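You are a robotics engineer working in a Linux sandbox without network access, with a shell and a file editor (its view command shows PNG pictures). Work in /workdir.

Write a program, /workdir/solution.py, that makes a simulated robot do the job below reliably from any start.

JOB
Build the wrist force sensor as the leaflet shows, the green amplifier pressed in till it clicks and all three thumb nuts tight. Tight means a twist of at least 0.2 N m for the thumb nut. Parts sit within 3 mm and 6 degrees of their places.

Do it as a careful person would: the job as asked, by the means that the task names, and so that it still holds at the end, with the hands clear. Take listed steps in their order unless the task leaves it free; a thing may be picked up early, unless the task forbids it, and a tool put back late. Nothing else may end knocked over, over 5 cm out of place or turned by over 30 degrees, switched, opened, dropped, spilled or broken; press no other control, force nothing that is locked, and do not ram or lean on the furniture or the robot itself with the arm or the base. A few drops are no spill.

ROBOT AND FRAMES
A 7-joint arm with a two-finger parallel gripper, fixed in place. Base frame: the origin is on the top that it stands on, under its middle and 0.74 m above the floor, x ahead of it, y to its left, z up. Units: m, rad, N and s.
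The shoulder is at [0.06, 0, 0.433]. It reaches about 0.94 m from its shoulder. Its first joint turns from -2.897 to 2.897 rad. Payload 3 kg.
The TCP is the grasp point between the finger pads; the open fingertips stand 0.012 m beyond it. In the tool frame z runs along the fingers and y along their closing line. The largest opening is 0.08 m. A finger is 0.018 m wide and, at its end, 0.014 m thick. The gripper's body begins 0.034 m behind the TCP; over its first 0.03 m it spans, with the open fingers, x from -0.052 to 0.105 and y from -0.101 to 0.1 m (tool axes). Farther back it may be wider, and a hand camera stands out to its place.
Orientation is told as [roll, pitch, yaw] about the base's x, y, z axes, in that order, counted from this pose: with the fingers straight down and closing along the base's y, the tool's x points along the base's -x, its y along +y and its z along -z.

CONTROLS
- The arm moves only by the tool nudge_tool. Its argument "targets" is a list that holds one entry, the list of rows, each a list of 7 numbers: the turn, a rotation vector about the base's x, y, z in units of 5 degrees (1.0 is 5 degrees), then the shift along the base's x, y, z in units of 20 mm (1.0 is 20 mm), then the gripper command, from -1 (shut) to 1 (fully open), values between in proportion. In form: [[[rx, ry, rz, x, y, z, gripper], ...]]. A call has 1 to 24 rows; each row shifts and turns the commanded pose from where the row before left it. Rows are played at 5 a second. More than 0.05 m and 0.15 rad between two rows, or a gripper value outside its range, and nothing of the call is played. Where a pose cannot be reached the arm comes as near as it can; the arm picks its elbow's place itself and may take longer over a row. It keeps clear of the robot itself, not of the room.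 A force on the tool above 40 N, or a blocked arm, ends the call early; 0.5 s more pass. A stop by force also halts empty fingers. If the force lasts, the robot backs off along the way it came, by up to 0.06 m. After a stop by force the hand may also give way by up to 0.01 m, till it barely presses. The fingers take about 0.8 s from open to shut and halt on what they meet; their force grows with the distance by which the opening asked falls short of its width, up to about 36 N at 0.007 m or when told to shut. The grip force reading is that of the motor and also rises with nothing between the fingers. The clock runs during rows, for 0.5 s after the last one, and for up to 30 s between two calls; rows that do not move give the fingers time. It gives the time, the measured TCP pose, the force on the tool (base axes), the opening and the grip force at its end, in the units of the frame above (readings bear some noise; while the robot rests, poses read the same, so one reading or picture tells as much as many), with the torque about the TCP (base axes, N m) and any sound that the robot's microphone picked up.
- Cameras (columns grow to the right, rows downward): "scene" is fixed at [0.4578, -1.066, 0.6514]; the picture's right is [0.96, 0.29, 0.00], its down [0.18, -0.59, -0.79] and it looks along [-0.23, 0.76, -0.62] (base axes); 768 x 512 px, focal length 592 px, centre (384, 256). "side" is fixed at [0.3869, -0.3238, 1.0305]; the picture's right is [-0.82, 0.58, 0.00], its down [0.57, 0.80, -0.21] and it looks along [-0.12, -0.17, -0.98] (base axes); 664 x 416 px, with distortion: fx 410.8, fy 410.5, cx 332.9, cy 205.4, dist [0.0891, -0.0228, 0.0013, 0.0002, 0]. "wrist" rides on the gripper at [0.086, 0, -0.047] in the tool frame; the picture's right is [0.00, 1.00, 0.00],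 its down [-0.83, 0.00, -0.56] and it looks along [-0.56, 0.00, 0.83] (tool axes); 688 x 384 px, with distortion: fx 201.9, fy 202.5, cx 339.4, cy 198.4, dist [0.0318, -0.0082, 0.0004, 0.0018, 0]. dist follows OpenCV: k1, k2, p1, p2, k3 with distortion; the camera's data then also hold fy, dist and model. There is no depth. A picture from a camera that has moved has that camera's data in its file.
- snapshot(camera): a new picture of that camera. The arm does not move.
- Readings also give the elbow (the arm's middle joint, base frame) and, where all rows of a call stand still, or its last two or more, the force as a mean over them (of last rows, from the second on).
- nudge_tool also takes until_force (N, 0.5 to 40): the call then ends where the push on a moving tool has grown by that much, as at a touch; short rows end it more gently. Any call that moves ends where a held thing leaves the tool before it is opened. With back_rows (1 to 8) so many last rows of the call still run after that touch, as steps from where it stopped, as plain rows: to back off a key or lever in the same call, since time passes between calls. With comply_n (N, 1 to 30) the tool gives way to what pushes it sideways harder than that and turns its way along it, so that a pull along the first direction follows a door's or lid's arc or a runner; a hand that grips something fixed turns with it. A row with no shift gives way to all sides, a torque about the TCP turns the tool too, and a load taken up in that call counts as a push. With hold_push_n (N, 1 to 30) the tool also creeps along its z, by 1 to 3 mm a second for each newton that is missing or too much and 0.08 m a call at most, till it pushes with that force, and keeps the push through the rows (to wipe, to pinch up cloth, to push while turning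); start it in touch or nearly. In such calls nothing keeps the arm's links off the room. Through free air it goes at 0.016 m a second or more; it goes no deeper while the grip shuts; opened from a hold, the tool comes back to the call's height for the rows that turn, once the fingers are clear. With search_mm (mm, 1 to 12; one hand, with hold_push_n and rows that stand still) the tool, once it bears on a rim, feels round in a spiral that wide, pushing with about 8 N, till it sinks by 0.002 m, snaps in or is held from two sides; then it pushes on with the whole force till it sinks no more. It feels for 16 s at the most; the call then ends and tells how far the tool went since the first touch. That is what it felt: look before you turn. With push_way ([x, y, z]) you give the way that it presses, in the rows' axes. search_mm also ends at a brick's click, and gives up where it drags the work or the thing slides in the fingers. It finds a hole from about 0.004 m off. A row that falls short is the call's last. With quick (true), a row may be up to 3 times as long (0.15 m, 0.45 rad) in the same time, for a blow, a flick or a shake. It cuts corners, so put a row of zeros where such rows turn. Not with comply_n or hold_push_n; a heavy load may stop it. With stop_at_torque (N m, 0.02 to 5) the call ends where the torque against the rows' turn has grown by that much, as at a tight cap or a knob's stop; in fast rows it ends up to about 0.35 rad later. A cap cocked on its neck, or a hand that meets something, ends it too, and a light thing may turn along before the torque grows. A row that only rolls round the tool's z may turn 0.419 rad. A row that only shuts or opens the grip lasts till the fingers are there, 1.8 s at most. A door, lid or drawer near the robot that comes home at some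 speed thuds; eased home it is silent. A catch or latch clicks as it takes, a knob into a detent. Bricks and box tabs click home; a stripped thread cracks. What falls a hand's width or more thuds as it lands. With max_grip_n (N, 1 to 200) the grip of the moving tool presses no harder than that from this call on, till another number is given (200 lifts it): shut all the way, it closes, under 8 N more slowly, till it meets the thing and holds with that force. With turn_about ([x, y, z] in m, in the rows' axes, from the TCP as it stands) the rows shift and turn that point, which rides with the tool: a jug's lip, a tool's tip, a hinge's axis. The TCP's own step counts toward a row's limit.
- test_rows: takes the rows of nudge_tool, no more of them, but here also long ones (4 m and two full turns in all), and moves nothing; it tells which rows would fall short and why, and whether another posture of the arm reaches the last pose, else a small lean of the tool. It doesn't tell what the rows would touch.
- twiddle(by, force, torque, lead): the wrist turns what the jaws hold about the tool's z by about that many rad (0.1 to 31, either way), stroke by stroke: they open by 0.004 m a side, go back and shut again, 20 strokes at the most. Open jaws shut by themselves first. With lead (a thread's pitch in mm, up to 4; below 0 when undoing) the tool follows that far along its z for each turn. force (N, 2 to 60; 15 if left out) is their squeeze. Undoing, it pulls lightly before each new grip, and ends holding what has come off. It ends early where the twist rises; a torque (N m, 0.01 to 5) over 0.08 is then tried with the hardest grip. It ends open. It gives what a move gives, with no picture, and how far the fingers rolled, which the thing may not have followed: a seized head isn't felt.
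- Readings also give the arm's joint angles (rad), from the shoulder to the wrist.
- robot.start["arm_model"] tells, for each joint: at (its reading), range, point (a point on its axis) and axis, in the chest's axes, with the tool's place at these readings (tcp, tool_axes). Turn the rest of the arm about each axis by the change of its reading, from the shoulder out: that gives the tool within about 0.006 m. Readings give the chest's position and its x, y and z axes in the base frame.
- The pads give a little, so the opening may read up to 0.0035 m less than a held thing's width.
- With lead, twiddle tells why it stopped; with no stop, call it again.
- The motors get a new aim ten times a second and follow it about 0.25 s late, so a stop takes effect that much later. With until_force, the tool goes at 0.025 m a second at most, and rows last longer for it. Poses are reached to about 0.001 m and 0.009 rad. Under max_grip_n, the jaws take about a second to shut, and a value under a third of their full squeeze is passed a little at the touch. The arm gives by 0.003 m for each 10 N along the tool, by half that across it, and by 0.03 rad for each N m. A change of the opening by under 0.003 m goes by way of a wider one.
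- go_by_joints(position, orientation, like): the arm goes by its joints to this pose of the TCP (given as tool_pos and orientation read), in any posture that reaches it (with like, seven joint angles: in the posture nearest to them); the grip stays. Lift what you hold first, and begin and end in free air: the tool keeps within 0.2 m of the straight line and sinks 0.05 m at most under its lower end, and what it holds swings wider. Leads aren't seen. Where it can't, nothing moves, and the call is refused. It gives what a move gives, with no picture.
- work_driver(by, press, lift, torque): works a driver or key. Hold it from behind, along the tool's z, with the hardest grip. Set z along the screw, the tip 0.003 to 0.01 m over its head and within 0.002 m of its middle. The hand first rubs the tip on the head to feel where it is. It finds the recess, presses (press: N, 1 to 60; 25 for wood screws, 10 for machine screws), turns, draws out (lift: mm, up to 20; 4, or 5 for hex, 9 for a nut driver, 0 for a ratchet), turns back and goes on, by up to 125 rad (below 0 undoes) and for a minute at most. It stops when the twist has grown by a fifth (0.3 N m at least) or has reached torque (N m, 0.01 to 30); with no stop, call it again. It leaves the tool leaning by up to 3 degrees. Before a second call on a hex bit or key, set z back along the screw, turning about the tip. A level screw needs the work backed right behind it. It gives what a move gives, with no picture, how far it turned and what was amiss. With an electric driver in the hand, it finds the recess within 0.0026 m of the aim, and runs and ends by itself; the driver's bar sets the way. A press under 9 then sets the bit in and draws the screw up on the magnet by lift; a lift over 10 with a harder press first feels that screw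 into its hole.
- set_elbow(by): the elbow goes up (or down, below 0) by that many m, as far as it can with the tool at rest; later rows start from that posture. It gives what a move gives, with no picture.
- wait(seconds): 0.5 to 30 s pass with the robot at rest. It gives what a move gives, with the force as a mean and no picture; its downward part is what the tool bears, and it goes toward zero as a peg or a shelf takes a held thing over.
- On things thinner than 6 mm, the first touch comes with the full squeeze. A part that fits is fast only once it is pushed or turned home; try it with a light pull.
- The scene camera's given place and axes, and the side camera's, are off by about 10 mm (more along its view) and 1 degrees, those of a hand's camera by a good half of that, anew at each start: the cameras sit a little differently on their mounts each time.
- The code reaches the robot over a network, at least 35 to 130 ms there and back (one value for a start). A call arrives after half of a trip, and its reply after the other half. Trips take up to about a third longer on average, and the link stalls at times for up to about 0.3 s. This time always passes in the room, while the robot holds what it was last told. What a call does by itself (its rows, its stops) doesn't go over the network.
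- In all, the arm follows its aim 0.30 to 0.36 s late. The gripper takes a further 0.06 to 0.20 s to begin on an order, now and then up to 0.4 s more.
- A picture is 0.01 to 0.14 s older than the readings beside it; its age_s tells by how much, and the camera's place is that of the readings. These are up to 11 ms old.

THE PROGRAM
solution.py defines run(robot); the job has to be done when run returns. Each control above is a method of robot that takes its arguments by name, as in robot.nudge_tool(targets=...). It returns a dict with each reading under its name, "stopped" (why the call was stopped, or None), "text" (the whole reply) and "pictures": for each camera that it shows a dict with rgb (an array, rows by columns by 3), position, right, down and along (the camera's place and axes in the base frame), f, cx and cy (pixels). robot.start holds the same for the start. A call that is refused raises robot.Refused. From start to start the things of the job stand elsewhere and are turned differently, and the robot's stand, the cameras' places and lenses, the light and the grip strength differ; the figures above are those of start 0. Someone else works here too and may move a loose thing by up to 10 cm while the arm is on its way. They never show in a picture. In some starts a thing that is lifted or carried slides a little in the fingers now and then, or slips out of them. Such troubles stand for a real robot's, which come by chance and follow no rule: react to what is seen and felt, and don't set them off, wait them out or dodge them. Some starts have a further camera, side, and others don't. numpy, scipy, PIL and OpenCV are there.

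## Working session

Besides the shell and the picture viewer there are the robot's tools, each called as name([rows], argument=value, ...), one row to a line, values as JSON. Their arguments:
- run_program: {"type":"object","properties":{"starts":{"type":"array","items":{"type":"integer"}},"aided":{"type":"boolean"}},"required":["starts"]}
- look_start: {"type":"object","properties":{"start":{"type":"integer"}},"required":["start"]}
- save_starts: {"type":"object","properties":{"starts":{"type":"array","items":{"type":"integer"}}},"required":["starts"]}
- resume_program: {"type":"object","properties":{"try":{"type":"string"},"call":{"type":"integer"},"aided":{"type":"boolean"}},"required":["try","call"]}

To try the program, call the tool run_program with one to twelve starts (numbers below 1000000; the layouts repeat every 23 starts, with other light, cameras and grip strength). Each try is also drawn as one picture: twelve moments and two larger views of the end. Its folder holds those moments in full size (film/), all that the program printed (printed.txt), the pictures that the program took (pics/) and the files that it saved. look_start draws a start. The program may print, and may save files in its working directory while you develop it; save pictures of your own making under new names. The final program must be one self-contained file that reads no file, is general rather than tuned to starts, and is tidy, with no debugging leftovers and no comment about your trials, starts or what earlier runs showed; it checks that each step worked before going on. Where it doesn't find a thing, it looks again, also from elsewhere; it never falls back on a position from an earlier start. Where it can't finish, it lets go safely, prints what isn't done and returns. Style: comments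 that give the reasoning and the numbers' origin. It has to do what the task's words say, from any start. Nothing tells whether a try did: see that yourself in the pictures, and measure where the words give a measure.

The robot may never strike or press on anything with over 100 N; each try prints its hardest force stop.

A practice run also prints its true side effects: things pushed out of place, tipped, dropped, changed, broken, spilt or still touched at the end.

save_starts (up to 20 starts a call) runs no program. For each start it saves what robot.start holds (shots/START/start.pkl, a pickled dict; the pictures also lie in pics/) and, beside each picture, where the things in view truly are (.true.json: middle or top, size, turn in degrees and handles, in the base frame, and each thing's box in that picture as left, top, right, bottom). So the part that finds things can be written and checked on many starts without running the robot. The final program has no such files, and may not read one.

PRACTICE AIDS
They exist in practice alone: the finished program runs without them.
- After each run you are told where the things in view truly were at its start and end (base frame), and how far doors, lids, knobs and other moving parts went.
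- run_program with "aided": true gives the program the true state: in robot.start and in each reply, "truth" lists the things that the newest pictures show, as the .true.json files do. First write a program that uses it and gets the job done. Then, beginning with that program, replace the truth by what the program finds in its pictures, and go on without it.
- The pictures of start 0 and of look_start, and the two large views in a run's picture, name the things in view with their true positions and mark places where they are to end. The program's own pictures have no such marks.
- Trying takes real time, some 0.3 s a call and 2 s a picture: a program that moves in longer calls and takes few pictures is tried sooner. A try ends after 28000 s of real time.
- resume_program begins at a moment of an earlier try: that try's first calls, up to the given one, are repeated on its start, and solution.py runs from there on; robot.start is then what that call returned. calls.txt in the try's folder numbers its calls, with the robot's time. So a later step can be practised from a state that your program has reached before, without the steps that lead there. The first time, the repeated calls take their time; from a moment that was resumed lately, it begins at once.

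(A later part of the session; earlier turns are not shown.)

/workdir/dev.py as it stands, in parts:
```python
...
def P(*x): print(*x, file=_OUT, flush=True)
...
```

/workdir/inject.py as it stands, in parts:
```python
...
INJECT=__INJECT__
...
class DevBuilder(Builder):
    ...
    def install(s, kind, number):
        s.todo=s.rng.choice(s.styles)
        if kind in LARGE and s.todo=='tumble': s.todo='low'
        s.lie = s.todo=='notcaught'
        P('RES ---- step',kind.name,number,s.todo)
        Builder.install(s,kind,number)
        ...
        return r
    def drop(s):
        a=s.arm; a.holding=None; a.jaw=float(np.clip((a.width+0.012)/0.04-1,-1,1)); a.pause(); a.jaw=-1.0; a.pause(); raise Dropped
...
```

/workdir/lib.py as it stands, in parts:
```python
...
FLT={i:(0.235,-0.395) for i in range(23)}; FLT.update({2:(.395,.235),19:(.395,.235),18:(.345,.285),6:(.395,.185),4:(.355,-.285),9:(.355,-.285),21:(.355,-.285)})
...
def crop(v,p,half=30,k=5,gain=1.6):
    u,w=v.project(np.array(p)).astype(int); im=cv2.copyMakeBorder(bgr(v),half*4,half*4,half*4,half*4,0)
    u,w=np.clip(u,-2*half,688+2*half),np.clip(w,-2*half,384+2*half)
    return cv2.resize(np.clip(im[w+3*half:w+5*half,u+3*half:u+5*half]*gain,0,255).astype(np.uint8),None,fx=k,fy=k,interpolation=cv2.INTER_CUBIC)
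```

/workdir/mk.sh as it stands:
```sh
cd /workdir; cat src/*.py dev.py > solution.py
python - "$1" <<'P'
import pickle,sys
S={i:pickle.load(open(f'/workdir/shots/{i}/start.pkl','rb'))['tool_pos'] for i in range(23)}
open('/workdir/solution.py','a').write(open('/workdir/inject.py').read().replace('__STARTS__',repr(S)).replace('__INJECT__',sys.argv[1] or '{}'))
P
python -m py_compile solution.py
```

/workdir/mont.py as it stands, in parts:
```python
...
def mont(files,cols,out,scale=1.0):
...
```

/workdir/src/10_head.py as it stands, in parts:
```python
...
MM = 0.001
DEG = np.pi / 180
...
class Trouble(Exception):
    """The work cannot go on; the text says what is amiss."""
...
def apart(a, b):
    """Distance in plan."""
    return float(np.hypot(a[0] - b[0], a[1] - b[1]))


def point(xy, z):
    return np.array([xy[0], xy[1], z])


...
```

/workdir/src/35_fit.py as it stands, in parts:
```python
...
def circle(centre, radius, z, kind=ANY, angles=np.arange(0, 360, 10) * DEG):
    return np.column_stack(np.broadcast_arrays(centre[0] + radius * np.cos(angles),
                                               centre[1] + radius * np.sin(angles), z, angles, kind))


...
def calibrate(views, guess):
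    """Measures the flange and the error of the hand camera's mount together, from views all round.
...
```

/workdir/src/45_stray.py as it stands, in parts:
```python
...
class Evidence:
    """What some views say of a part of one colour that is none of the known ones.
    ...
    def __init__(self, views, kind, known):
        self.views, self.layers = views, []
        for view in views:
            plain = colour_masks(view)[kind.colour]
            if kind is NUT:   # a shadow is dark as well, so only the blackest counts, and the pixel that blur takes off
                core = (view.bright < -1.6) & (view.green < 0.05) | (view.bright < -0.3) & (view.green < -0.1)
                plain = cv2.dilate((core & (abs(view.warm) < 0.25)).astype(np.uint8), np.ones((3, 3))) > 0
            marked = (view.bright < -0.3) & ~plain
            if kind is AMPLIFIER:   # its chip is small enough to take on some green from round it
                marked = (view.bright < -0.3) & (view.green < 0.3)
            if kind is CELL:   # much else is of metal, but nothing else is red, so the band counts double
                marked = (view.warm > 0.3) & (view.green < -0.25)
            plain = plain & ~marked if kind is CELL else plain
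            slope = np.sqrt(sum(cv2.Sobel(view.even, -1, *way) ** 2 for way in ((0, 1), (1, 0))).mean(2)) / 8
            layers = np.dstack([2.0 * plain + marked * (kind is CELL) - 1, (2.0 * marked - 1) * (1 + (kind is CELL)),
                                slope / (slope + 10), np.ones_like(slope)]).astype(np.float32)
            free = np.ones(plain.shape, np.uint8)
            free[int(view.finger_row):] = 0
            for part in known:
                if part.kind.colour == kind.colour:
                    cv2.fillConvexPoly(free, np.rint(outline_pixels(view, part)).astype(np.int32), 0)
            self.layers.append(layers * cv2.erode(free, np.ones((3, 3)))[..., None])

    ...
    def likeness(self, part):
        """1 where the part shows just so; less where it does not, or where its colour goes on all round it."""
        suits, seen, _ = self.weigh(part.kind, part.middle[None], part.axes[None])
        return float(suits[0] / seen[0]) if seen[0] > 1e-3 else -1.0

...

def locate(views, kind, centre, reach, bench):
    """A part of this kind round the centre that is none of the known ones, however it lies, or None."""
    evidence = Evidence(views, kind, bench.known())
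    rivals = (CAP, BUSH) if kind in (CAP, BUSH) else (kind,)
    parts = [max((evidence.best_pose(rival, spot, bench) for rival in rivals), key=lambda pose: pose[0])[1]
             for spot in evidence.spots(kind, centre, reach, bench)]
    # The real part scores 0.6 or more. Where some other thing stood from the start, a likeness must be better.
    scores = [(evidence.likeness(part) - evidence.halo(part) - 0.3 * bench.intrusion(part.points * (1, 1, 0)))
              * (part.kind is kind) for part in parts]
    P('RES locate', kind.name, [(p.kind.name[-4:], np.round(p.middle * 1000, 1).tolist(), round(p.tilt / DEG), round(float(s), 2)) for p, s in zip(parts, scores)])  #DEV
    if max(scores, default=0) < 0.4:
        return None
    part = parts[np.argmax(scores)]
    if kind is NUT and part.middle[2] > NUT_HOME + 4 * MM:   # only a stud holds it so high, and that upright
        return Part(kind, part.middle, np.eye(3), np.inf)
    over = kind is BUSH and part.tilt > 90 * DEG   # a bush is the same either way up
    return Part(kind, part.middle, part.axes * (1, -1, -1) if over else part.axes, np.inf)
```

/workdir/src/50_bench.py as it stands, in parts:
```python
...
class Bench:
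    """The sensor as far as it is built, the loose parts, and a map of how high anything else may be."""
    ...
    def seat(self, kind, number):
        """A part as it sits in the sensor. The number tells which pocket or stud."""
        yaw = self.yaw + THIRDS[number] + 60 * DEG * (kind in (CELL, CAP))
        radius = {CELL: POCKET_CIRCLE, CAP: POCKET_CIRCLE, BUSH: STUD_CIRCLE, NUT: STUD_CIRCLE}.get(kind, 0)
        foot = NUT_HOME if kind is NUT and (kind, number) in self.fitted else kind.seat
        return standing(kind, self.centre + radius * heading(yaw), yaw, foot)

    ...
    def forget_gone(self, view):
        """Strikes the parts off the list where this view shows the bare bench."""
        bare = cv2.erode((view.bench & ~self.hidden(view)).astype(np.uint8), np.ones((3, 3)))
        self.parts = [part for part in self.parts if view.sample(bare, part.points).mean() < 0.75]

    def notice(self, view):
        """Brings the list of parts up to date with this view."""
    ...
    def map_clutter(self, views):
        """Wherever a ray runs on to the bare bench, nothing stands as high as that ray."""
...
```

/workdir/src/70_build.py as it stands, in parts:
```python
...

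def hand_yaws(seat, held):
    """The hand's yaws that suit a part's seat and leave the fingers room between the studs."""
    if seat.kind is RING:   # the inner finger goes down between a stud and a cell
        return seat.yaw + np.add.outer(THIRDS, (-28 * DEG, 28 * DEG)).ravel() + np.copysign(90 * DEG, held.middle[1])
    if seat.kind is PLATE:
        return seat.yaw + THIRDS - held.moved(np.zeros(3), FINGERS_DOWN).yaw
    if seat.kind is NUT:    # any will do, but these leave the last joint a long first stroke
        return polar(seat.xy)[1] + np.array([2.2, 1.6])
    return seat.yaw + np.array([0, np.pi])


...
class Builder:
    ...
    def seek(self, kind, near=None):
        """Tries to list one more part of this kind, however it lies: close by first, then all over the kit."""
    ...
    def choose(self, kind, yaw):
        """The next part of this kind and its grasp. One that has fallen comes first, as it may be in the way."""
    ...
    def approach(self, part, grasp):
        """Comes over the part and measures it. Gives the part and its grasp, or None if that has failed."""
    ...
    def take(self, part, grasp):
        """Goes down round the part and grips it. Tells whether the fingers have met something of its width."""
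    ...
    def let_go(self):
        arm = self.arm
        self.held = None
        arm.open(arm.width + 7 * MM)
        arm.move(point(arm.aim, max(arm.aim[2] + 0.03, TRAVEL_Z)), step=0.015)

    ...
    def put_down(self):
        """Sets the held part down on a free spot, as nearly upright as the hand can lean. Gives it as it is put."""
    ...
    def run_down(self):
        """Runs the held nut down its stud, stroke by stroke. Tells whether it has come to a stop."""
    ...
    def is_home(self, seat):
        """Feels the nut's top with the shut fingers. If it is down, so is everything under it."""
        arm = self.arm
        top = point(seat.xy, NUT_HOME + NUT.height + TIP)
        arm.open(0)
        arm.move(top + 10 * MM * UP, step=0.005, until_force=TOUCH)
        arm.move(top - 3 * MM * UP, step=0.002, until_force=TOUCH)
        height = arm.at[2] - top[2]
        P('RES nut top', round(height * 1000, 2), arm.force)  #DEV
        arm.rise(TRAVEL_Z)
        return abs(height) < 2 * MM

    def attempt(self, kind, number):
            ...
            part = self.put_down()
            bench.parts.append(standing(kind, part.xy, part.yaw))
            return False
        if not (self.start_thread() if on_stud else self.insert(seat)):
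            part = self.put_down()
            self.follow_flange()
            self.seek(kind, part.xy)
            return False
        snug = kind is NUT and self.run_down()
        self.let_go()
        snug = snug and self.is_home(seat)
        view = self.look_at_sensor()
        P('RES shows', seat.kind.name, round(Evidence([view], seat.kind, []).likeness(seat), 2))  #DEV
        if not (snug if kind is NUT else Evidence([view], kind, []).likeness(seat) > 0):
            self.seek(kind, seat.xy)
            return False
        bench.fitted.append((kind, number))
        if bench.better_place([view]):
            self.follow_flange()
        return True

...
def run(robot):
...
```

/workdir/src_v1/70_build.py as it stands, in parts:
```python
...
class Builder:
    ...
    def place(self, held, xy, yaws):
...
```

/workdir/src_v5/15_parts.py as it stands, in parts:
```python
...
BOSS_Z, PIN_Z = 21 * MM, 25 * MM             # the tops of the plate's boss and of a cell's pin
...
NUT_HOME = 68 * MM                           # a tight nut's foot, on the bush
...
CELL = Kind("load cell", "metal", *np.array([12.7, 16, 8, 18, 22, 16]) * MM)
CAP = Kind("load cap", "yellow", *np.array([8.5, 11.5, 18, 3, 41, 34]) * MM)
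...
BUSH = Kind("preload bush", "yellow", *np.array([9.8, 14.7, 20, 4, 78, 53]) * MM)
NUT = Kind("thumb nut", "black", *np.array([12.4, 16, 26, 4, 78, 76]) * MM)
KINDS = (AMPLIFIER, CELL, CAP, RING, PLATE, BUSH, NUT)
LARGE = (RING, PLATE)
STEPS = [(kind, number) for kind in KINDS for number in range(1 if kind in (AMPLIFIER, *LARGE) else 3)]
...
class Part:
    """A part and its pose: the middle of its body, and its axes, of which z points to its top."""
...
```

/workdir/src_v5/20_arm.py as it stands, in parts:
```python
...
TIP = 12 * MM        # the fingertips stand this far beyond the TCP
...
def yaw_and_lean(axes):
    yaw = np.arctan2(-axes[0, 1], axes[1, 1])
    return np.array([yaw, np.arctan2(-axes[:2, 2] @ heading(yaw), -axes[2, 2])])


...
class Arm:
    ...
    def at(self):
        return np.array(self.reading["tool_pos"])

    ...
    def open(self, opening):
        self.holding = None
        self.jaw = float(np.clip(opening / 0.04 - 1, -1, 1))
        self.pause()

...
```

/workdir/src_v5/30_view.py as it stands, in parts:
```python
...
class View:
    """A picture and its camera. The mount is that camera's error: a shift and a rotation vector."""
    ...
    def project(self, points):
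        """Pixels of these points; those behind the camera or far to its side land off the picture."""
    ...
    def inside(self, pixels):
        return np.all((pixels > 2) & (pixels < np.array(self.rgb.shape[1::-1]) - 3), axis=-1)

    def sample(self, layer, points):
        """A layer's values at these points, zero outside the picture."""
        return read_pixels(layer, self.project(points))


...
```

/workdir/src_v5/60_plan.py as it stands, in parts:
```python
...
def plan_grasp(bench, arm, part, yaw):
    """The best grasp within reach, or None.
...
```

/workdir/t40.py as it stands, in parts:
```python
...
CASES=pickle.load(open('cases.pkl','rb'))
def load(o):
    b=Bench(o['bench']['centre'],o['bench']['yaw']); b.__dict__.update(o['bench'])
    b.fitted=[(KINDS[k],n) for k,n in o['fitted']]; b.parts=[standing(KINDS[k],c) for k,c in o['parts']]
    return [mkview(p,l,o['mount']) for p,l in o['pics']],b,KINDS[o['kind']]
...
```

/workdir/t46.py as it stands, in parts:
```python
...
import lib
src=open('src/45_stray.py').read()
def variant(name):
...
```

```bash
cd /workdir; sed -i 's/^CAPTIME=.*/CAPTIME=3000/' dev.py; cat mont.py; cat >> lib.py <<'E'
def pics(run):
    """views of an unaided run, by picture number"""
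    out={}
    for f in sorted(glob.glob(f'/workdir/runs/{run}/pics/*_wrist.json'),key=lambda f:int(f.split('/')[-1].split('_')[0]))[1:]:
        out[int(f.split('/')[-1].split('_')[0])]=f
    return out
def pview(f,mount=np.zeros(6)):
    d=json.load(open(f)); d['rgb']=cv2.imread(f[:-5]+'.png')[:,:,::-1]
    C=np.transpose([d['right'],d['down'],d['along']]); Ct=np.transpose([[0,1,0],[-0.83,0,-0.56],[-0.56,0,0.83]])
    axes=Rotation.from_matrix(C@np.linalg.inv(Ct)).as_matrix(); tcp=np.array(d['position'])-axes@(0.086,0,-0.047)
    v=View(d,mount,tcp+axes@(11*MM,0,TIP+2*MM)); v.tcp=tcp; v.tool=axes; return v
def psurvey(run):
    F=pics(run); views=[pview(f) for f in list(F.values())[:8]]
    c,yaw,m=calibrate(views,np.array(FLT[int(run.split('start')[1])%23]))
    b=Bench(c,yaw)
    for v in views: b.notice(v)
    for v in views: b.forget_gone(v)
    b.map_clutter(views)
    return b,F,m
E
cat > t50.py <<'E'
from lib import *
b,F,m=psurvey('028_start230'); print(b.centre,b.yaw/DEG,m)
for k in F:
    if 150<k<380: v=pview(F[k],m); print(k,np.round(v.tcp*1000),np.degrees(yaw_and_lean(v.tool)).round())
b,F,m=psurvey('028_start237'); print(b.centre,b.yaw/DEG,m)
for k in F:
    if 200<k: v=pview(F[k],m); print(k,np.round(v.tcp*1000).astype(int),np.degrees(yaw_and_lean(v.tool)).round().astype(int),end='; ')
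E
python t50.py
```

```text
import cv2,numpy as np,sys
def mont(files,cols,out,scale=1.0):
    ims=[cv2.imread(f) if isinstance(f,str) else f for f in files]
    ims=[cv2.resize(i,None,fx=scale,fy=scale,interpolation=cv2.INTER_AREA if scale<1 else cv2.INTER_CUBIC) for i in ims]
    h=max(i.shape[0] for i in ims);w=max(i.shape[1] for i in ims)
    rows=(len(ims)+cols-1)//cols
    M=np.zeros((rows*h,cols*w,3),np.uint8)
    for k,i in enumerate(ims):
        M[k//cols*h:k//cols*h+i.shape[0],k%cols*w:k%cols*w+i.shape[1]]=i
    cv2.imwrite(out,M)
[ 0.23459797 -0.39527631] 0.11325882533770822 [-0.00163103 -0.00164194 -0.00636974  0.00233008 -0.00122032 -0.00252883]
155 [ 388. -374.   95.] [60. -0.]
169 [ 257. -356.  135.] [60. -0.]
175 [ 265. -230.   96.] [-150.   -0.]
188 [ 292. -261.  105.] [-138.   -0.]
194 [ 257. -289.  105.] [-48.  -0.]
199 [ 294. -260.  105.] [42. -0.]
205 [ 324. -228.  105.] [132.  -0.]
213 [ 233. -228.   94.] [177.  -0.]
219 [ 272. -277.  105.] [-143.   -0.]
225 [ 232. -305.  105.] [-52.  -0.]
230 [ 272. -278.  104.] [37. -0.]
235 [ 308. -246.  105.] [127.   0.]
243 [ 233. -228.   95.] [-174.   -0.]
267 [ 250. -432.  135.] [-156.   -0.]
270 [ 198. -412.  135.] [-66.  -0.]
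273 [ 219. -359.  135.] [24. -0.]
277 [ 270. -379.  135.] [114.  -0.]
282 [  43. -485.  104.] [93. -0.]
289 [  84. -523.  105.] [ 3. -0.]
294 [ 121. -482.  105.] [-87.  -1.]
299 [  79. -443.  105.] [-177.   -0.]
306 [  81. -483.   95.] [-178.   -0.]
326 [ 189. -395.  132.] [-179.   -0.]
331 [ 389. -216.   95.] [-60.  -0.]
348 [ 257. -436.  135.] [-60.  -0.]
354 [ 346. -659.   95.] [-0. -0.]
371 [ 279. -397.  135.] [-2. -0.]
376 [ 185. -552.   96.] [10. -0.]
[ 0.23494712 -0.39523092] -0.04744861943668439 [0.00479192 0.00030843 0.00105777 0.00476883 0.0007119  0.00071012]
207 [ 226 -154   95] [15  0]; 224 [ 309 -245  104] [142   0]; 230 [ 360 -231  105] [53  0]; 235 [ 360 -180  105] [-38   0]; 240 [ 336 -214  105] [-128    0]; 246 [ 383 -137  105] [-113    0]; 251 [ 359 -182  104] [-23   0]; 256 [ 381 -136  104] [67  0]; 264 [398 -88 105] [157   0]; 274 [ 312 -108   95] [-61   0]; 291 [ 420 -212  105] [-120    0]; 297 [ 367 -225  105] [-30   0]; 302 [ 362 -177  105] [60  0]; 307 [ 406 -156  104] [150   0]; 312 [ 365 -175  105] [157   0]; 318 [ 418 -154  105] [67  0]; 325 [ 397 -103  104] [-23   0]; 332 [ 381 -138  105] [-113    0]; 339 [ 381 -139   95] [-91   0]; 344 [ 417 -154  105] [-113    0]; 349 [ 366 -176  105] [-23   0]; 354 [ 381 -138  105] [67  0]; 362 [ 397 -102  105] [157   0]; 370 [ 381 -138   96] [-82   0]; 377 [ 418 -154  105] [-113    0]; 382 [ 366 -174  105] [-23   0]; 387 [ 380 -138  105] [67  0]; 394 [ 396 -102  104] [157   0]; 403 [ 380 -138   95] [-96   0]; 425 [ 250 -432  134] [-156    0]; 428 [ 198 -412  135] [-66   0]; 431 [ 219 -358  135] [24  0]; 434 [ 271 -379  135] [114   0]; 439 [ 354 -506  105] [124   0]; 444 [ 410 -517  105] [34  0]; 449 [ 421 -462  104] [-56   0]; 454 [ 364 -451  106] [-146    0]; 460 [ 387 -484   93] [-59   0]; 485 [ 251 -433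  135] [-156    0]; 488 [ 198 -413  135] [-66   0]; 491 [ 219 -359  135] [24  0]; 494 [ 271 -379  135] [114   0]; 498 [ 353 -504  106] [124   0]; 504 [ 409 -514  105] [35  0]; 509 [ 419 -461  105] [-56   0]; 514 [ 363 -448  105] [-146    0]; 520 [ 386 -482   95] [-57   0]; 541 [ 251 -433  135] [-156    0]; 544 [ 198 -412  135] [-66   0]; 548 [ 218 -359  135] [24  0]; 551 [ 271 -379  135] [114   0]; 555 [ 353 -505  105] [124   0]; 560 [ 408 -516  105] [34  0]; 565 [ 419 -461  105] [-56   0]; 570 [ 363 -450  106] [-146    0]; 577 [ 386 -482   95] [-59   0]; 598 [ 250 -432  135] [-156    0]; 601 [ 198 -412  135] [-66   0]; 604 [ 219 -359  135] [24  0]; 607 [ 271 -379  135] [114   0]; 611 [ 353 -505  105] [124   0]; 616 [ 410 -514  104] [34  0]; 621 [ 419 -461  105] [-56   0]; 626 [ 363 -450  105] [-146    0]; 633 [ 385 -483   95] [-67   0]; 655 [ 250 -433  135] [-156    0]; 658 [ 198 -413  135] [-66   0]; 661 [ 219 -359  135] [24  0]; 664 [ 271 -379  134] [114   0]; 668 [ 355 -504  105] [124   0]; 673 [ 410 -515  105] [34  0]; 678 [ 421 -461  105] [-56   0]; 683 [ 363 -449  105] [-146    0]; 690 [ 386 -483   94] [-61   0]; 709 [ 251 -433  135] [-156    0]; 713 [ 198 -412  135] [-66   0]; 716 [ 219 -359  135] [24  0]; 719 [ 271 -379  135] [114   0]; 723 [ 355 -503  104] [124   0]; 728 [ 409 -514  105] [34  0]; 733 [ 420 -460  105] [-56   0]; 738 [ 365 -449  104] [-146    0]; 744 [ 387 -482   95] [-61   0]; 765 [ 250 -432  135] [-156    0]; 768 [ 199 -412  135] [-66   0]; 771 [ 219 -359  135] [24  0]; 774 [ 270 -379  135] [114   0]; 779 [ 353 -505  106] [124   0]; 784 [ 410 -515  104] [34  0]; 789 [ 421 -460  105] [-56   0]; 794 [ 365 -450  105] [-146    0]; 800 [ 386 -483   95] [-59   0]; 821 [ 251 -432  135] [-156    0]; 824 [ 198 -412  135] [-66   0]; 827 [ 219 -358  135]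 [24  0]; 830 [ 271 -379  135] [114   0]; 834 [ 353 -503  105] [124   0]; 839 [ 410 -513  104] [34  0]; 844 [ 419 -460  105] [-56   0]; 849 [ 363 -449  105] [-146    0]; 
```

```bash
cd /workdir; cat > t50.py <<'E'
from lib import *
import lib
lib.P=lambda *a:print('     ',*a[2:])
ims=[]
def show(run,sets):
    b,F,m=psurvey(run)
    for ks,c,nfit in sets:
        b.fitted=STEPS[:nfit]; b.parts=[p for p in b.parts if p.kind not in [k for k,_ in STEPS[:4]] and apart(p.xy,c)>0.09 or p.kind is BUSH]
        V=[pview(F[k],m) for k in ks]; print(run,ks)
        p=locate(V[:4],CAP,np.array(c),0.2,b)
        for v in V[:5]: ims.append(crop(v,p.middle if p else point(c,0.006),half=22,k=5,gain=1.5))
show('028_start230',[([188,194,199,205,213],(.265,-.23),5),([219,225,230,235,243],(.233,-.228),5),([282,289,294,299,306],(.081,-.483),5)])
show('028_start237',[([246,251,256,264,274],(.33,-.12),6),([377,382,387,394,403],(.38,-.138),6),([439,444,449,454,460],(.386,-.483),6),([555,560,565,570,577],(.386,-.483),6)])
mont(ims,5,'v_cap.png')
E
python t50.py | cut -c1-250
```

```text
028_start230 [188, 194, 199, 205, 213]
      [(' cap', [233.8, -226.9, 6.0], 2, 0.92)]
028_start230 [219, 225, 230, 235, 243]
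      [(' cap', [233.8, -227.1, 6.1], 3, 0.91)]
028_start230 [282, 289, 294, 299, 306]
      [(' cap', [81.7, -482.6, 6.0], 2, 0.89), (' cap', [-97.0, -563.9, 9.2], 150, -0.11), (' cap', [-62.2, -620.8, 5.8], 0, -1.3)]
028_start237 [246, 251, 256, 264, 274]
      [(' cap', [312.1, -106.9, 5.8], 1, 0.9)]
028_start237 [377, 382, 387, 394, 403]
      [(' cap', [381.5, -137.8, 6.0], 1, 0.9), ('bush', [372.9, -86.8, 8.2], 5, 0.0)]
028_start237 [439, 444, 449, 454, 460]
      [(' cap', [387.0, -483.3, 5.8], 0, 0.88)]
028_start237 [555, 560, 565, 570, 577]
      [(' cap', [385.8, -481.8, 5.8], 0, 0.9)]
```

View /workdir/v_cap.png

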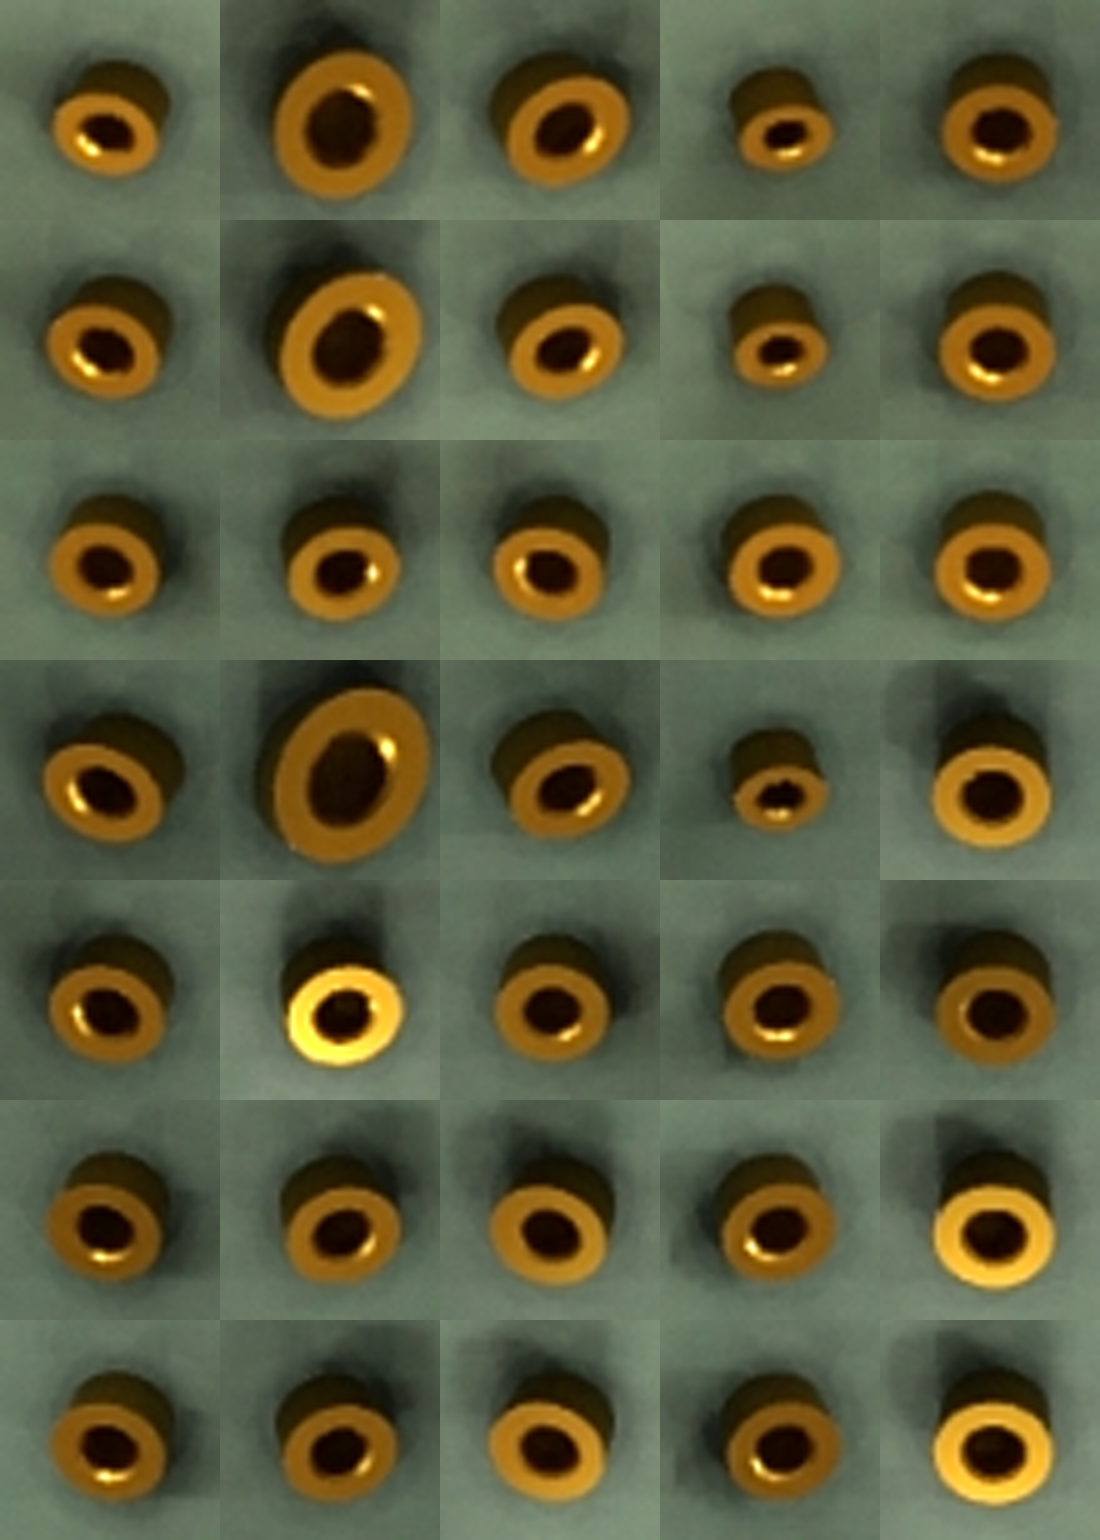

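```bash
cd /workdir; cat t40.py; grep -l "cases.pkl" t*.py; cat t39.py | head -40; cat res.sh
```

```text
from lib import *
import lib
lib.P=lambda *a:None
CASES=pickle.load(open('cases.pkl','rb'))
def load(o):
    b=Bench(o['bench']['centre'],o['bench']['yaw']); b.__dict__.update(o['bench'])
    b.fitted=[(KINDS[k],n) for k,n in o['fitted']]; b.parts=[standing(KINDS[k],c) for k,c in o['parts']]
    return [mkview(p,l,o['mount']) for p,l in o['pics']],b,KINDS[o['kind']]
def verdict(o,p,k):
    if p is None: return 'None'
    t=o['tgt']; dt=abs(p.tilt/DEG-t['tilt'])
    if k is BUSH: dt=min(dt,abs(180-p.tilt/DEG-t['tilt']))
    if dt>25: return 'tilt %d/%d'%(p.tilt/DEG,t['tilt'])
    if apart(p.xy,t['centre'])>0.003+0.003*(k is CELL and t['tilt']>20): return 'off %.0f'%(apart(p.xy,t['centre'])*1000)
    return ''
if __name__=='__main__':
    t0=time.time()
    for i,o in enumerate(CASES):
        if len(sys.argv)>1 and i%2!=int(sys.argv[1]): continue
        views,b,k=load(o); p=locate(views,k,o['c'][:2],0.2,b); v=verdict(o,p,k)
        if v: print(i,o['run'][1:],o['n'],k.name,o['tgt']['centre'],o['tgt']['tilt'],v,flush=True)
    print('done',round(time.time()-t0))
t39.py
t40.py
# caches all recorded searches with truth
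from t20 import *
import os,copy as cp
lib.P=lambda *a:None
out=[]
for run in sorted(os.listdir('runs')):
    if run[:3] not in ('017','018','019','020','025','026') or run in('025_start66','026_start89'): continue
    if 'RES locate' not in open(f'runs/{run}/out.txt').read(): continue
    i=int(run.split('start')[1])%23
    if i==22: FLT[22]=(0.185,-0.395)
    try:
      for ks,k,views,b,T,c in cases(run):
        mine=[t for t in T if NAMES[t['name']] is k and not any(kk is k and apart(b.seat(kk,n).xy,t['centre'])<0.006 for kk,n in b.fitted)]
        if not mine: continue
        tgt=min(mine,key=lambda t:apart(t['centre'],c))
        if c[2]>0.25 or apart(tgt['centre'],c)>0.08: continue
        parts=[(KINDS.index(NAMES[t['name']]),t['centre']) for t in T if t is not tgt and t['foot_top_z'][0]<0.002 and apart(t['centre'],tgt['centre'])>0.005]
        N=numbered(run) if not out or out[-1]['run']!=run else N
        d={kk:v for kk,v in b.__dict__.items() if kk not in('parts','fitted')}
        out.append(dict(run=run,n=ks[0],kind=KINDS.index(k),pics=[N[x][:2] for x in ks],mount=np.r_[views[0].given_axes.T@(views[0].place-views[0].given_place),Rotation.from_matrix(views[0].given_axes.T@views[0].axes).as_rotvec()],bench=d,fitted=[(KINDS.index(kk),n) for kk,n in b.fitted],parts=parts,tgt=tgt,c=c))
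    except Exception as e: print(run,'error',repr(e)[:80])
pickle.dump(out,open('cases.pkl','wb'))
import collections
print(len(out),collections.Counter((KINDS[o['kind']].name,int(round(o['tgt']['tilt']/45)*45)) for o in out))
# short account of a run's log
for r in "$@"; do echo "== $r"; grep "RES\|REFUSED" /workdir/runs/$r/out.txt | grep -v "RES way\|RES parts" | cut -c5-170; done
```

```bash
cd /workdir; grep -h "RES truth" runs/*/out.txt | awk '{print $7, $NF}' | sort -n | uniq -c | awk '$2>20 || $3>20' | tr '\n' ';'; echo; grep -B1 -h "RES truth" runs/*/out.txt | grep -v "^--" | paste - - | grep -E "tilt (1[3-8][0-9]) " | sed -E 's/RES locate ([a-z ]*) \[.*RES truth/\1/' | cut -c1-150
```

```text
      1 0 179;      1 0 32;      1 0 58;      1 0 83;      1 0 85;      1 0 89;      3 90 3;      1 90 6;      3 90 89;      5 90 90;      1 90 91;      3 180 180;
amplifier [0.279, -0.254, 0.008] tilt 180 yaw -169.0 found [ 0.2794 -0.2542  0.0081] 180
thumb nut [0.378, -0.341, 0.008] tilt 180 yaw 66.0 found [ 0.3783 -0.3402  0.008 ] 180
thumb nut [0.312, -0.323, 0.008] tilt 180 yaw 69.0 found [ 0.3122 -0.3223  0.008 ] 180
```

```bash
cd /workdir; cat > t51.py <<'E'
from t40 import *
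import collections
print(collections.Counter((KINDS[o['kind']].name,int(round(o['tgt']['tilt']/45)*45)) for o in CASES))
def hollow(views,part,end):
    out=[]
    face=part.middle+end*part.kind.height/2*part.axes[:,2]
    for view in views:
        ray=view.place-face; c=end*part.axes[:,2]@ray/np.linalg.norm(ray)
        if c>0.25:
            o,i=(np.median(view.sample(view.bright,face+circle((0,0),r,0)[:,:3]@part.axes.T)) for r in (6.4*MM,2*MM))
            out.append((round(float(c),2),round(float(o-i),2)))
    return out
ims=[]
def rep(tag,views,p,t):
    print(tag,'truth',t,'found',round(p.tilt/DEG),np.round(p.middle*1000),'top',hollow(views,p,1),'foot',hollow(views,p,-1),flush=True)
for i,o in enumerate(CASES):
    if KINDS[o['kind']] is CAP:
        views,b,k=load(o); p=locate(views,k,o['c'][:2],0.2,b)
        if p: rep(i,views,p,o['tgt']['tilt'])
for run,sets in (('028_start230',[([188,194,199,205],(.265,-.23),5),([282,289,294,299],(.081,-.483),5)]),('028_start237',[([246,251,256,264],(.33,-.12),6),([377,382,387,394],(.38,-.138),6),([439,444,449,454],(.386,-.483),6)])):
    b,F,m=psurvey(run)
    for ks,c,nfit in sets:
        b.fitted=STEPS[:nfit]; b.parts=[p for p in b.parts if p.kind not in [k for k,_ in STEPS[:4]] and apart(p.xy,c)>0.09 or p.kind is BUSH]
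        V=[pview(F[k],m) for k in ks]; rep(run,V,locate(V,CAP,np.array(c),0.2,b),180)
E
python t51.py
```

```text
Counter({('thumb nut', 0): 36, ('thumb nut', 90): 10, ('load cap', 0): 10, ('load cell', 0): 8, ('amplifier', 0): 6, ('housing ring', 0): 4, ('thumb nut', 180): 3, ('preload bush', 0): 3, ('amplifier', 180): 1, ('amplifier', 90): 1})
50 truth 0 found 1 [ 414. -409.    6.] top [(0.84, 0.11), (0.8, 0.03), (0.81, 0.06), (0.83, 0.1)] foot []
56 truth 0 found 0 [-42. 404.   6.] top [(0.9, 0.0), (0.78, 0.03), (0.8, 0.02)] foot []
57 truth 0 found 1 [  84. -289.    6.] top [(0.79, 0.11), (0.94, 0.04), (0.81, 0.1), (0.69, 0.2)] foot []
58 truth 0 found 1 [ 320. -101.    6.] top [(0.66, 0.1), (0.8, 0.05), (0.92, 0.0), (0.78, 0.07)] foot []
62 truth 0 found 1 [ 412. -147.    6.] top [(0.85, 0.06), (0.78, 0.11), (0.76, 0.1), (0.89, 0.04)] foot []
63 truth 0 found 1 [ 331. -199.    6.] top [(0.83, 0.09), (0.85, 0.09), (0.85, 0.09), (0.81, 0.09)] foot []
70 truth 0 found 2 [283. 324.   6.] top [(0.87, 0.0), (0.74, 0.02), (0.66, 0.11), (0.74, 0.14)] foot []
71 truth 0 found 0 [283. 324.   6.] top [(0.82, 0.06), (0.81, 0.06), (0.81, 0.04), (0.8, 0.04)] foot []
028_start230 truth 180 found 2 [ 234. -227.    6.] top [(0.73, 1.62), (0.97, 1.37), (0.85, 1.47), (0.66, 1.44)] foot []
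028_start230 truth 180 found 2 [  82. -483.    6.] top [(0.84, 1.53), (0.83, 1.75), (0.81, 1.62), (0.81, 1.59)] foot []
028_start237 truth 180 found 1 [ 312. -107.    6.] top [(0.76, 1.64), (0.95, 1.28), (0.79, 1.57), (0.66, 1.42)] foot []
028_start237 truth 180 found 1 [ 381. -138.    6.] top [(0.82, 1.59), (0.84, 2.34), (0.85, 1.56), (0.82, 1.47)] foot []
028_start237 truth 180 found 0 [ 387. -483.    6.] top [(0.82, 1.44), (0.83, 1.65), (0.83, 1.8), (0.84, 1.52)] foot []
```

```bash
cd /workdir; python - <<'E'
def sub(p,old,new):
    p='src/'+p; s=open(p).read(); assert s.count(old)==1,(p,old,s.count(old)); open(p,'w').write(s.replace(old,new))
sub('45_stray.py',"""            marked = (view.bright < -0.3) & ~plain
""","""            marked = view.bright < -0.3
""")
sub('45_stray.py',"""                marked = (view.bright < -0.3) & (view.green < 0.3)
""","""                marked &= view.green < 0.3
""")
sub('45_stray.py',"""def locate(views""",'''def hollowness(views, cap, end):
    """How much darker the middle of a cap's top (end 1) or foot (end -1) is than the face round it.

    That is about 0.1 on the plain face and 1.5 at the hole. An end that no view shows gets a value between.
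    """
    normal = end * cap.axes[:, 2]
    face = cap.middle + normal * CAP.height / 2
    rings = np.array([face + circle((0, 0), radius, 0)[:, :3] @ cap.axes.T for radius in (6.4 * MM, 2 * MM)])
    steps = [np.subtract(*np.median(view.sample(view.bright, rings), axis=1)) for view in views
             if normal @ (view.place - face) > 0.25 * np.linalg.norm(view.place - face)
             and view.inside(view.project(face)) and view.project(face)[1] < view.finger_row]
    P('RES hollow', end, np.round(steps, 2))  #DEV
    return np.median(steps) if steps else 0.4


def locate(views''')
sub('45_stray.py',"""    over = kind is BUSH and part.tilt > 90 * DEG   # a bush is the same either way up
""","""    over = kind is BUSH and part.tilt > 90 * DEG   # a bush is the same either way up
    if kind is CAP:   # a cap's outline is too, but its hole belongs below
        over = hollowness(views, part, 1) > hollowness(views, part, -1)
""")
sub('70_build.py',"""

def hand_yaws(""","""
# The parts whose tops the fingers can feel, and how high those are when all is in its place.
TOPS = {CELL: CELL.seat + PIN_Z, CAP: CAP.seat + CAP.height, NUT: NUT_HOME + NUT.height}


def hand_yaws(""")
sub('70_build.py','''        """Feels the nut's top with the shut fingers. If it is down, so is everything under it."""
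        arm = self.arm
        top = point(seat.xy, NUT_HOME + NUT.height + TIP)
''','''        """Feels a part's top with the shut fingers, where no slip can mislead. If it is down, so is all under it."""
        arm = self.arm
        top = point(seat.xy, TOPS[seat.kind] + TIP)
''')
sub('70_build.py',"P('RES nut top',","P('RES top', seat.kind.name,")
sub('70_build.py',"""        snug = kind is NUT and self.run_down()
        self.let_go()
        snug = snug and self.is_home(seat)
""","""        down = kind is not NUT or self.run_down()
        self.let_go()
        down = down and (kind not in TOPS or self.is_home(seat))
""")
sub('70_build.py',"""        if not (snug if kind is NUT else Evidence([view], kind, []).likeness(seat) > 0):
""","""        if not down or kind is not NUT and Evidence([view], kind, []).likeness(seat) <= 0:
""")
p='inject.py'; s=open(p).read()
s=s.replace("""        P('RES ---- step'""","""        if kind in LARGE and s.todo in('side','flip'): s.todo='none'
        if s.todo in ('side','flip'): s.topple(kind,s.todo=='flip')
        P('RES ---- step'""")
s=s.replace("""    def drop(s):""","""    def topple(s,kind,flip):
        P('RES ---- topple',kind.name,flip)
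        try:
            found=s.approach(*s.choose(kind,0.0))
            if not found: return
            part=found[0]
            for n in range(1+flip):
                s.bench.parts.remove(part)
                if n==0 or kind is BUSH or True: part=Part(kind,part.middle,part.axes*(1,-1,-1),np.inf)
                s.bench.parts.append(part)
                g=plan_grasp(s.bench,s.arm,part,s.rng.uniform(-3,3))
                found=g and s.approach(part,g)
                if not found or not s.take(*found): return
                s.seek(kind,s.put_down().xy)
                part=s.bench.parts[-1]
                if part.kind is not kind or part.stands: return
        except Dropped:
            s.let_go(); s.seek(kind,s.arm.at[:2])
    def drop(s):""")
s=s.replace("""        s.todo=s.rng.choice(s.styles)
""","""        s.todo=s.rng.choice(s.styles)
        if kind is NUT and INJECT.get('nonuts'): raise Trouble('dev stop')
""")
open(p,'w').write(s)
E
python t51.py | cut -c1-100; (python t40.py 0 & python t40.py 1; wait)
```

```text
Counter({('thumb nut', 0): 36, ('thumb nut', 90): 10, ('load cap', 0): 10, ('load cell', 0): 8, ('am
50 truth 0 found 1 [ 414. -409.    6.] top [(0.83, 0.1), (0.81, 0.03), (0.81, 0.07), (0.82, 0.1)] fo
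56 truth 0 found 0 [-42. 404.   6.] top [(0.9, 0.0), (0.78, 0.03), (0.8, 0.01)] foot []
57 truth 0 found 1 [  84. -289.    6.] top [(0.79, 0.12), (0.94, 0.04), (0.81, 0.09), (0.69, 0.21)] 
58 truth 0 found 1 [ 320. -101.    6.] top [(0.66, 0.1), (0.8, 0.05), (0.92, 0.0), (0.78, 0.06)] foo
62 truth 0 found 1 [ 412. -147.    6.] top [(0.85, 0.06), (0.78, 0.1), (0.76, 0.1), (0.9, 0.04)] foo
63 truth 0 found 0 [ 331. -200.    6.] top [(0.83, 0.09), (0.85, 0.09), (0.85, 0.08), (0.81, 0.09)] 
70 truth 0 found 1 [282. 324.   6.] top [(0.86, -0.0), (0.74, 0.03), (0.66, 0.1), (0.73, 0.13)] foot
71 truth 0 found 0 [283. 324.   6.] top [(0.82, 0.07), (0.81, 0.06), (0.81, 0.04), (0.8, 0.04)] foot
028_start230 truth 180 found 179 [ 234. -227.    6.] top [] foot [(0.75, 1.63), (0.96, 1.37), (0.85,
028_start230 truth 180 found 179 [  82. -483.    6.] top [] foot [(0.82, 1.52), (0.81, 1.75), (0.83,
028_start237 truth 180 found 180 [ 312. -107.    6.] top [] foot [(0.76, 1.64), (0.95, 1.28), (0.78,
028_start237 truth 180 found 179 [ 382. -138.    6.] top [] foot [(0.81, 1.59), (0.83, 2.38), (0.86,
028_start237 truth 180 found 180 [ 387. -483.    6.] top [] foot [(0.82, 1.45), (0.83, 1.66), (0.82,
28 17_start3 1109 thumb nut [0.353, -0.506, 0.008] 0 off 133
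55 20_start19 193 load cap [0.051, 0.395, 0.006] 0 None
59 25_start49 180 load cap [0.332, -0.036, 0.006] 0 None
done 254
done 263
```

```bash
cd /workdir; cat > t52.py <<'E'
from t40 import *
lib.P=print
ims=[]
for i in (55,59):
    o=CASES[i]; views,b,k=load(o); print(o['run'],o['n'],o['c'],[(p.kind.name,np.round(p.xy,3)) for p in b.parts if apart(p.xy,o['tgt']['centre'])<0.08]); locate(views,k,o['c'][:2],0.2,b)
    for v in views: ims.append(crop(v,o['tgt']['centre'],half=30,k=3))
mont(ims,4,'v_cap.png')
E
python t52.py | cut -c1-300; grep -A25 "#193 snap" runs/020_start19/out.txt | grep RES | cut -c1-200;  grep -A25 "#180 snap" runs/025_start49/out.txt | grep RES | cut -c1-200
```

```text
020_start19 193 [0.06476667 0.38153333 0.10163333] []
RES locate load cap [(' cap', [51.9, 394.0, 9.9], 68, -0.26)]
025_start49 180 [ 0.37436667 -0.0658      0.10113333] [('load cap', array([ 0.329, -0.031]))]
RES locate load cap [(' cap', [332.2, -36.8, 5.9], 1, 0.35)]
RES grip load cap 0.0 18.0 20.1
RES locate load cap [(' cap', [-41.6, 403.8, 5.9], 1, 0.86), (' cap', [4.7, 225.4, 6.2], 3, 0.88)]
RES grip load cap 17.2 18.0 13.0
RES DROPPED load cap [377. -78. 133.] 342.0
```

```bash
cd /workdir; sed -i 's/^CAPTIME=.*/CAPTIME=4500/' dev.py; sh mk.sh "{**{i:['side','flip'] for i in (0,7,2,4,13,18)},'nonuts':1,'seed':1}"
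```

```text
(no output)
```

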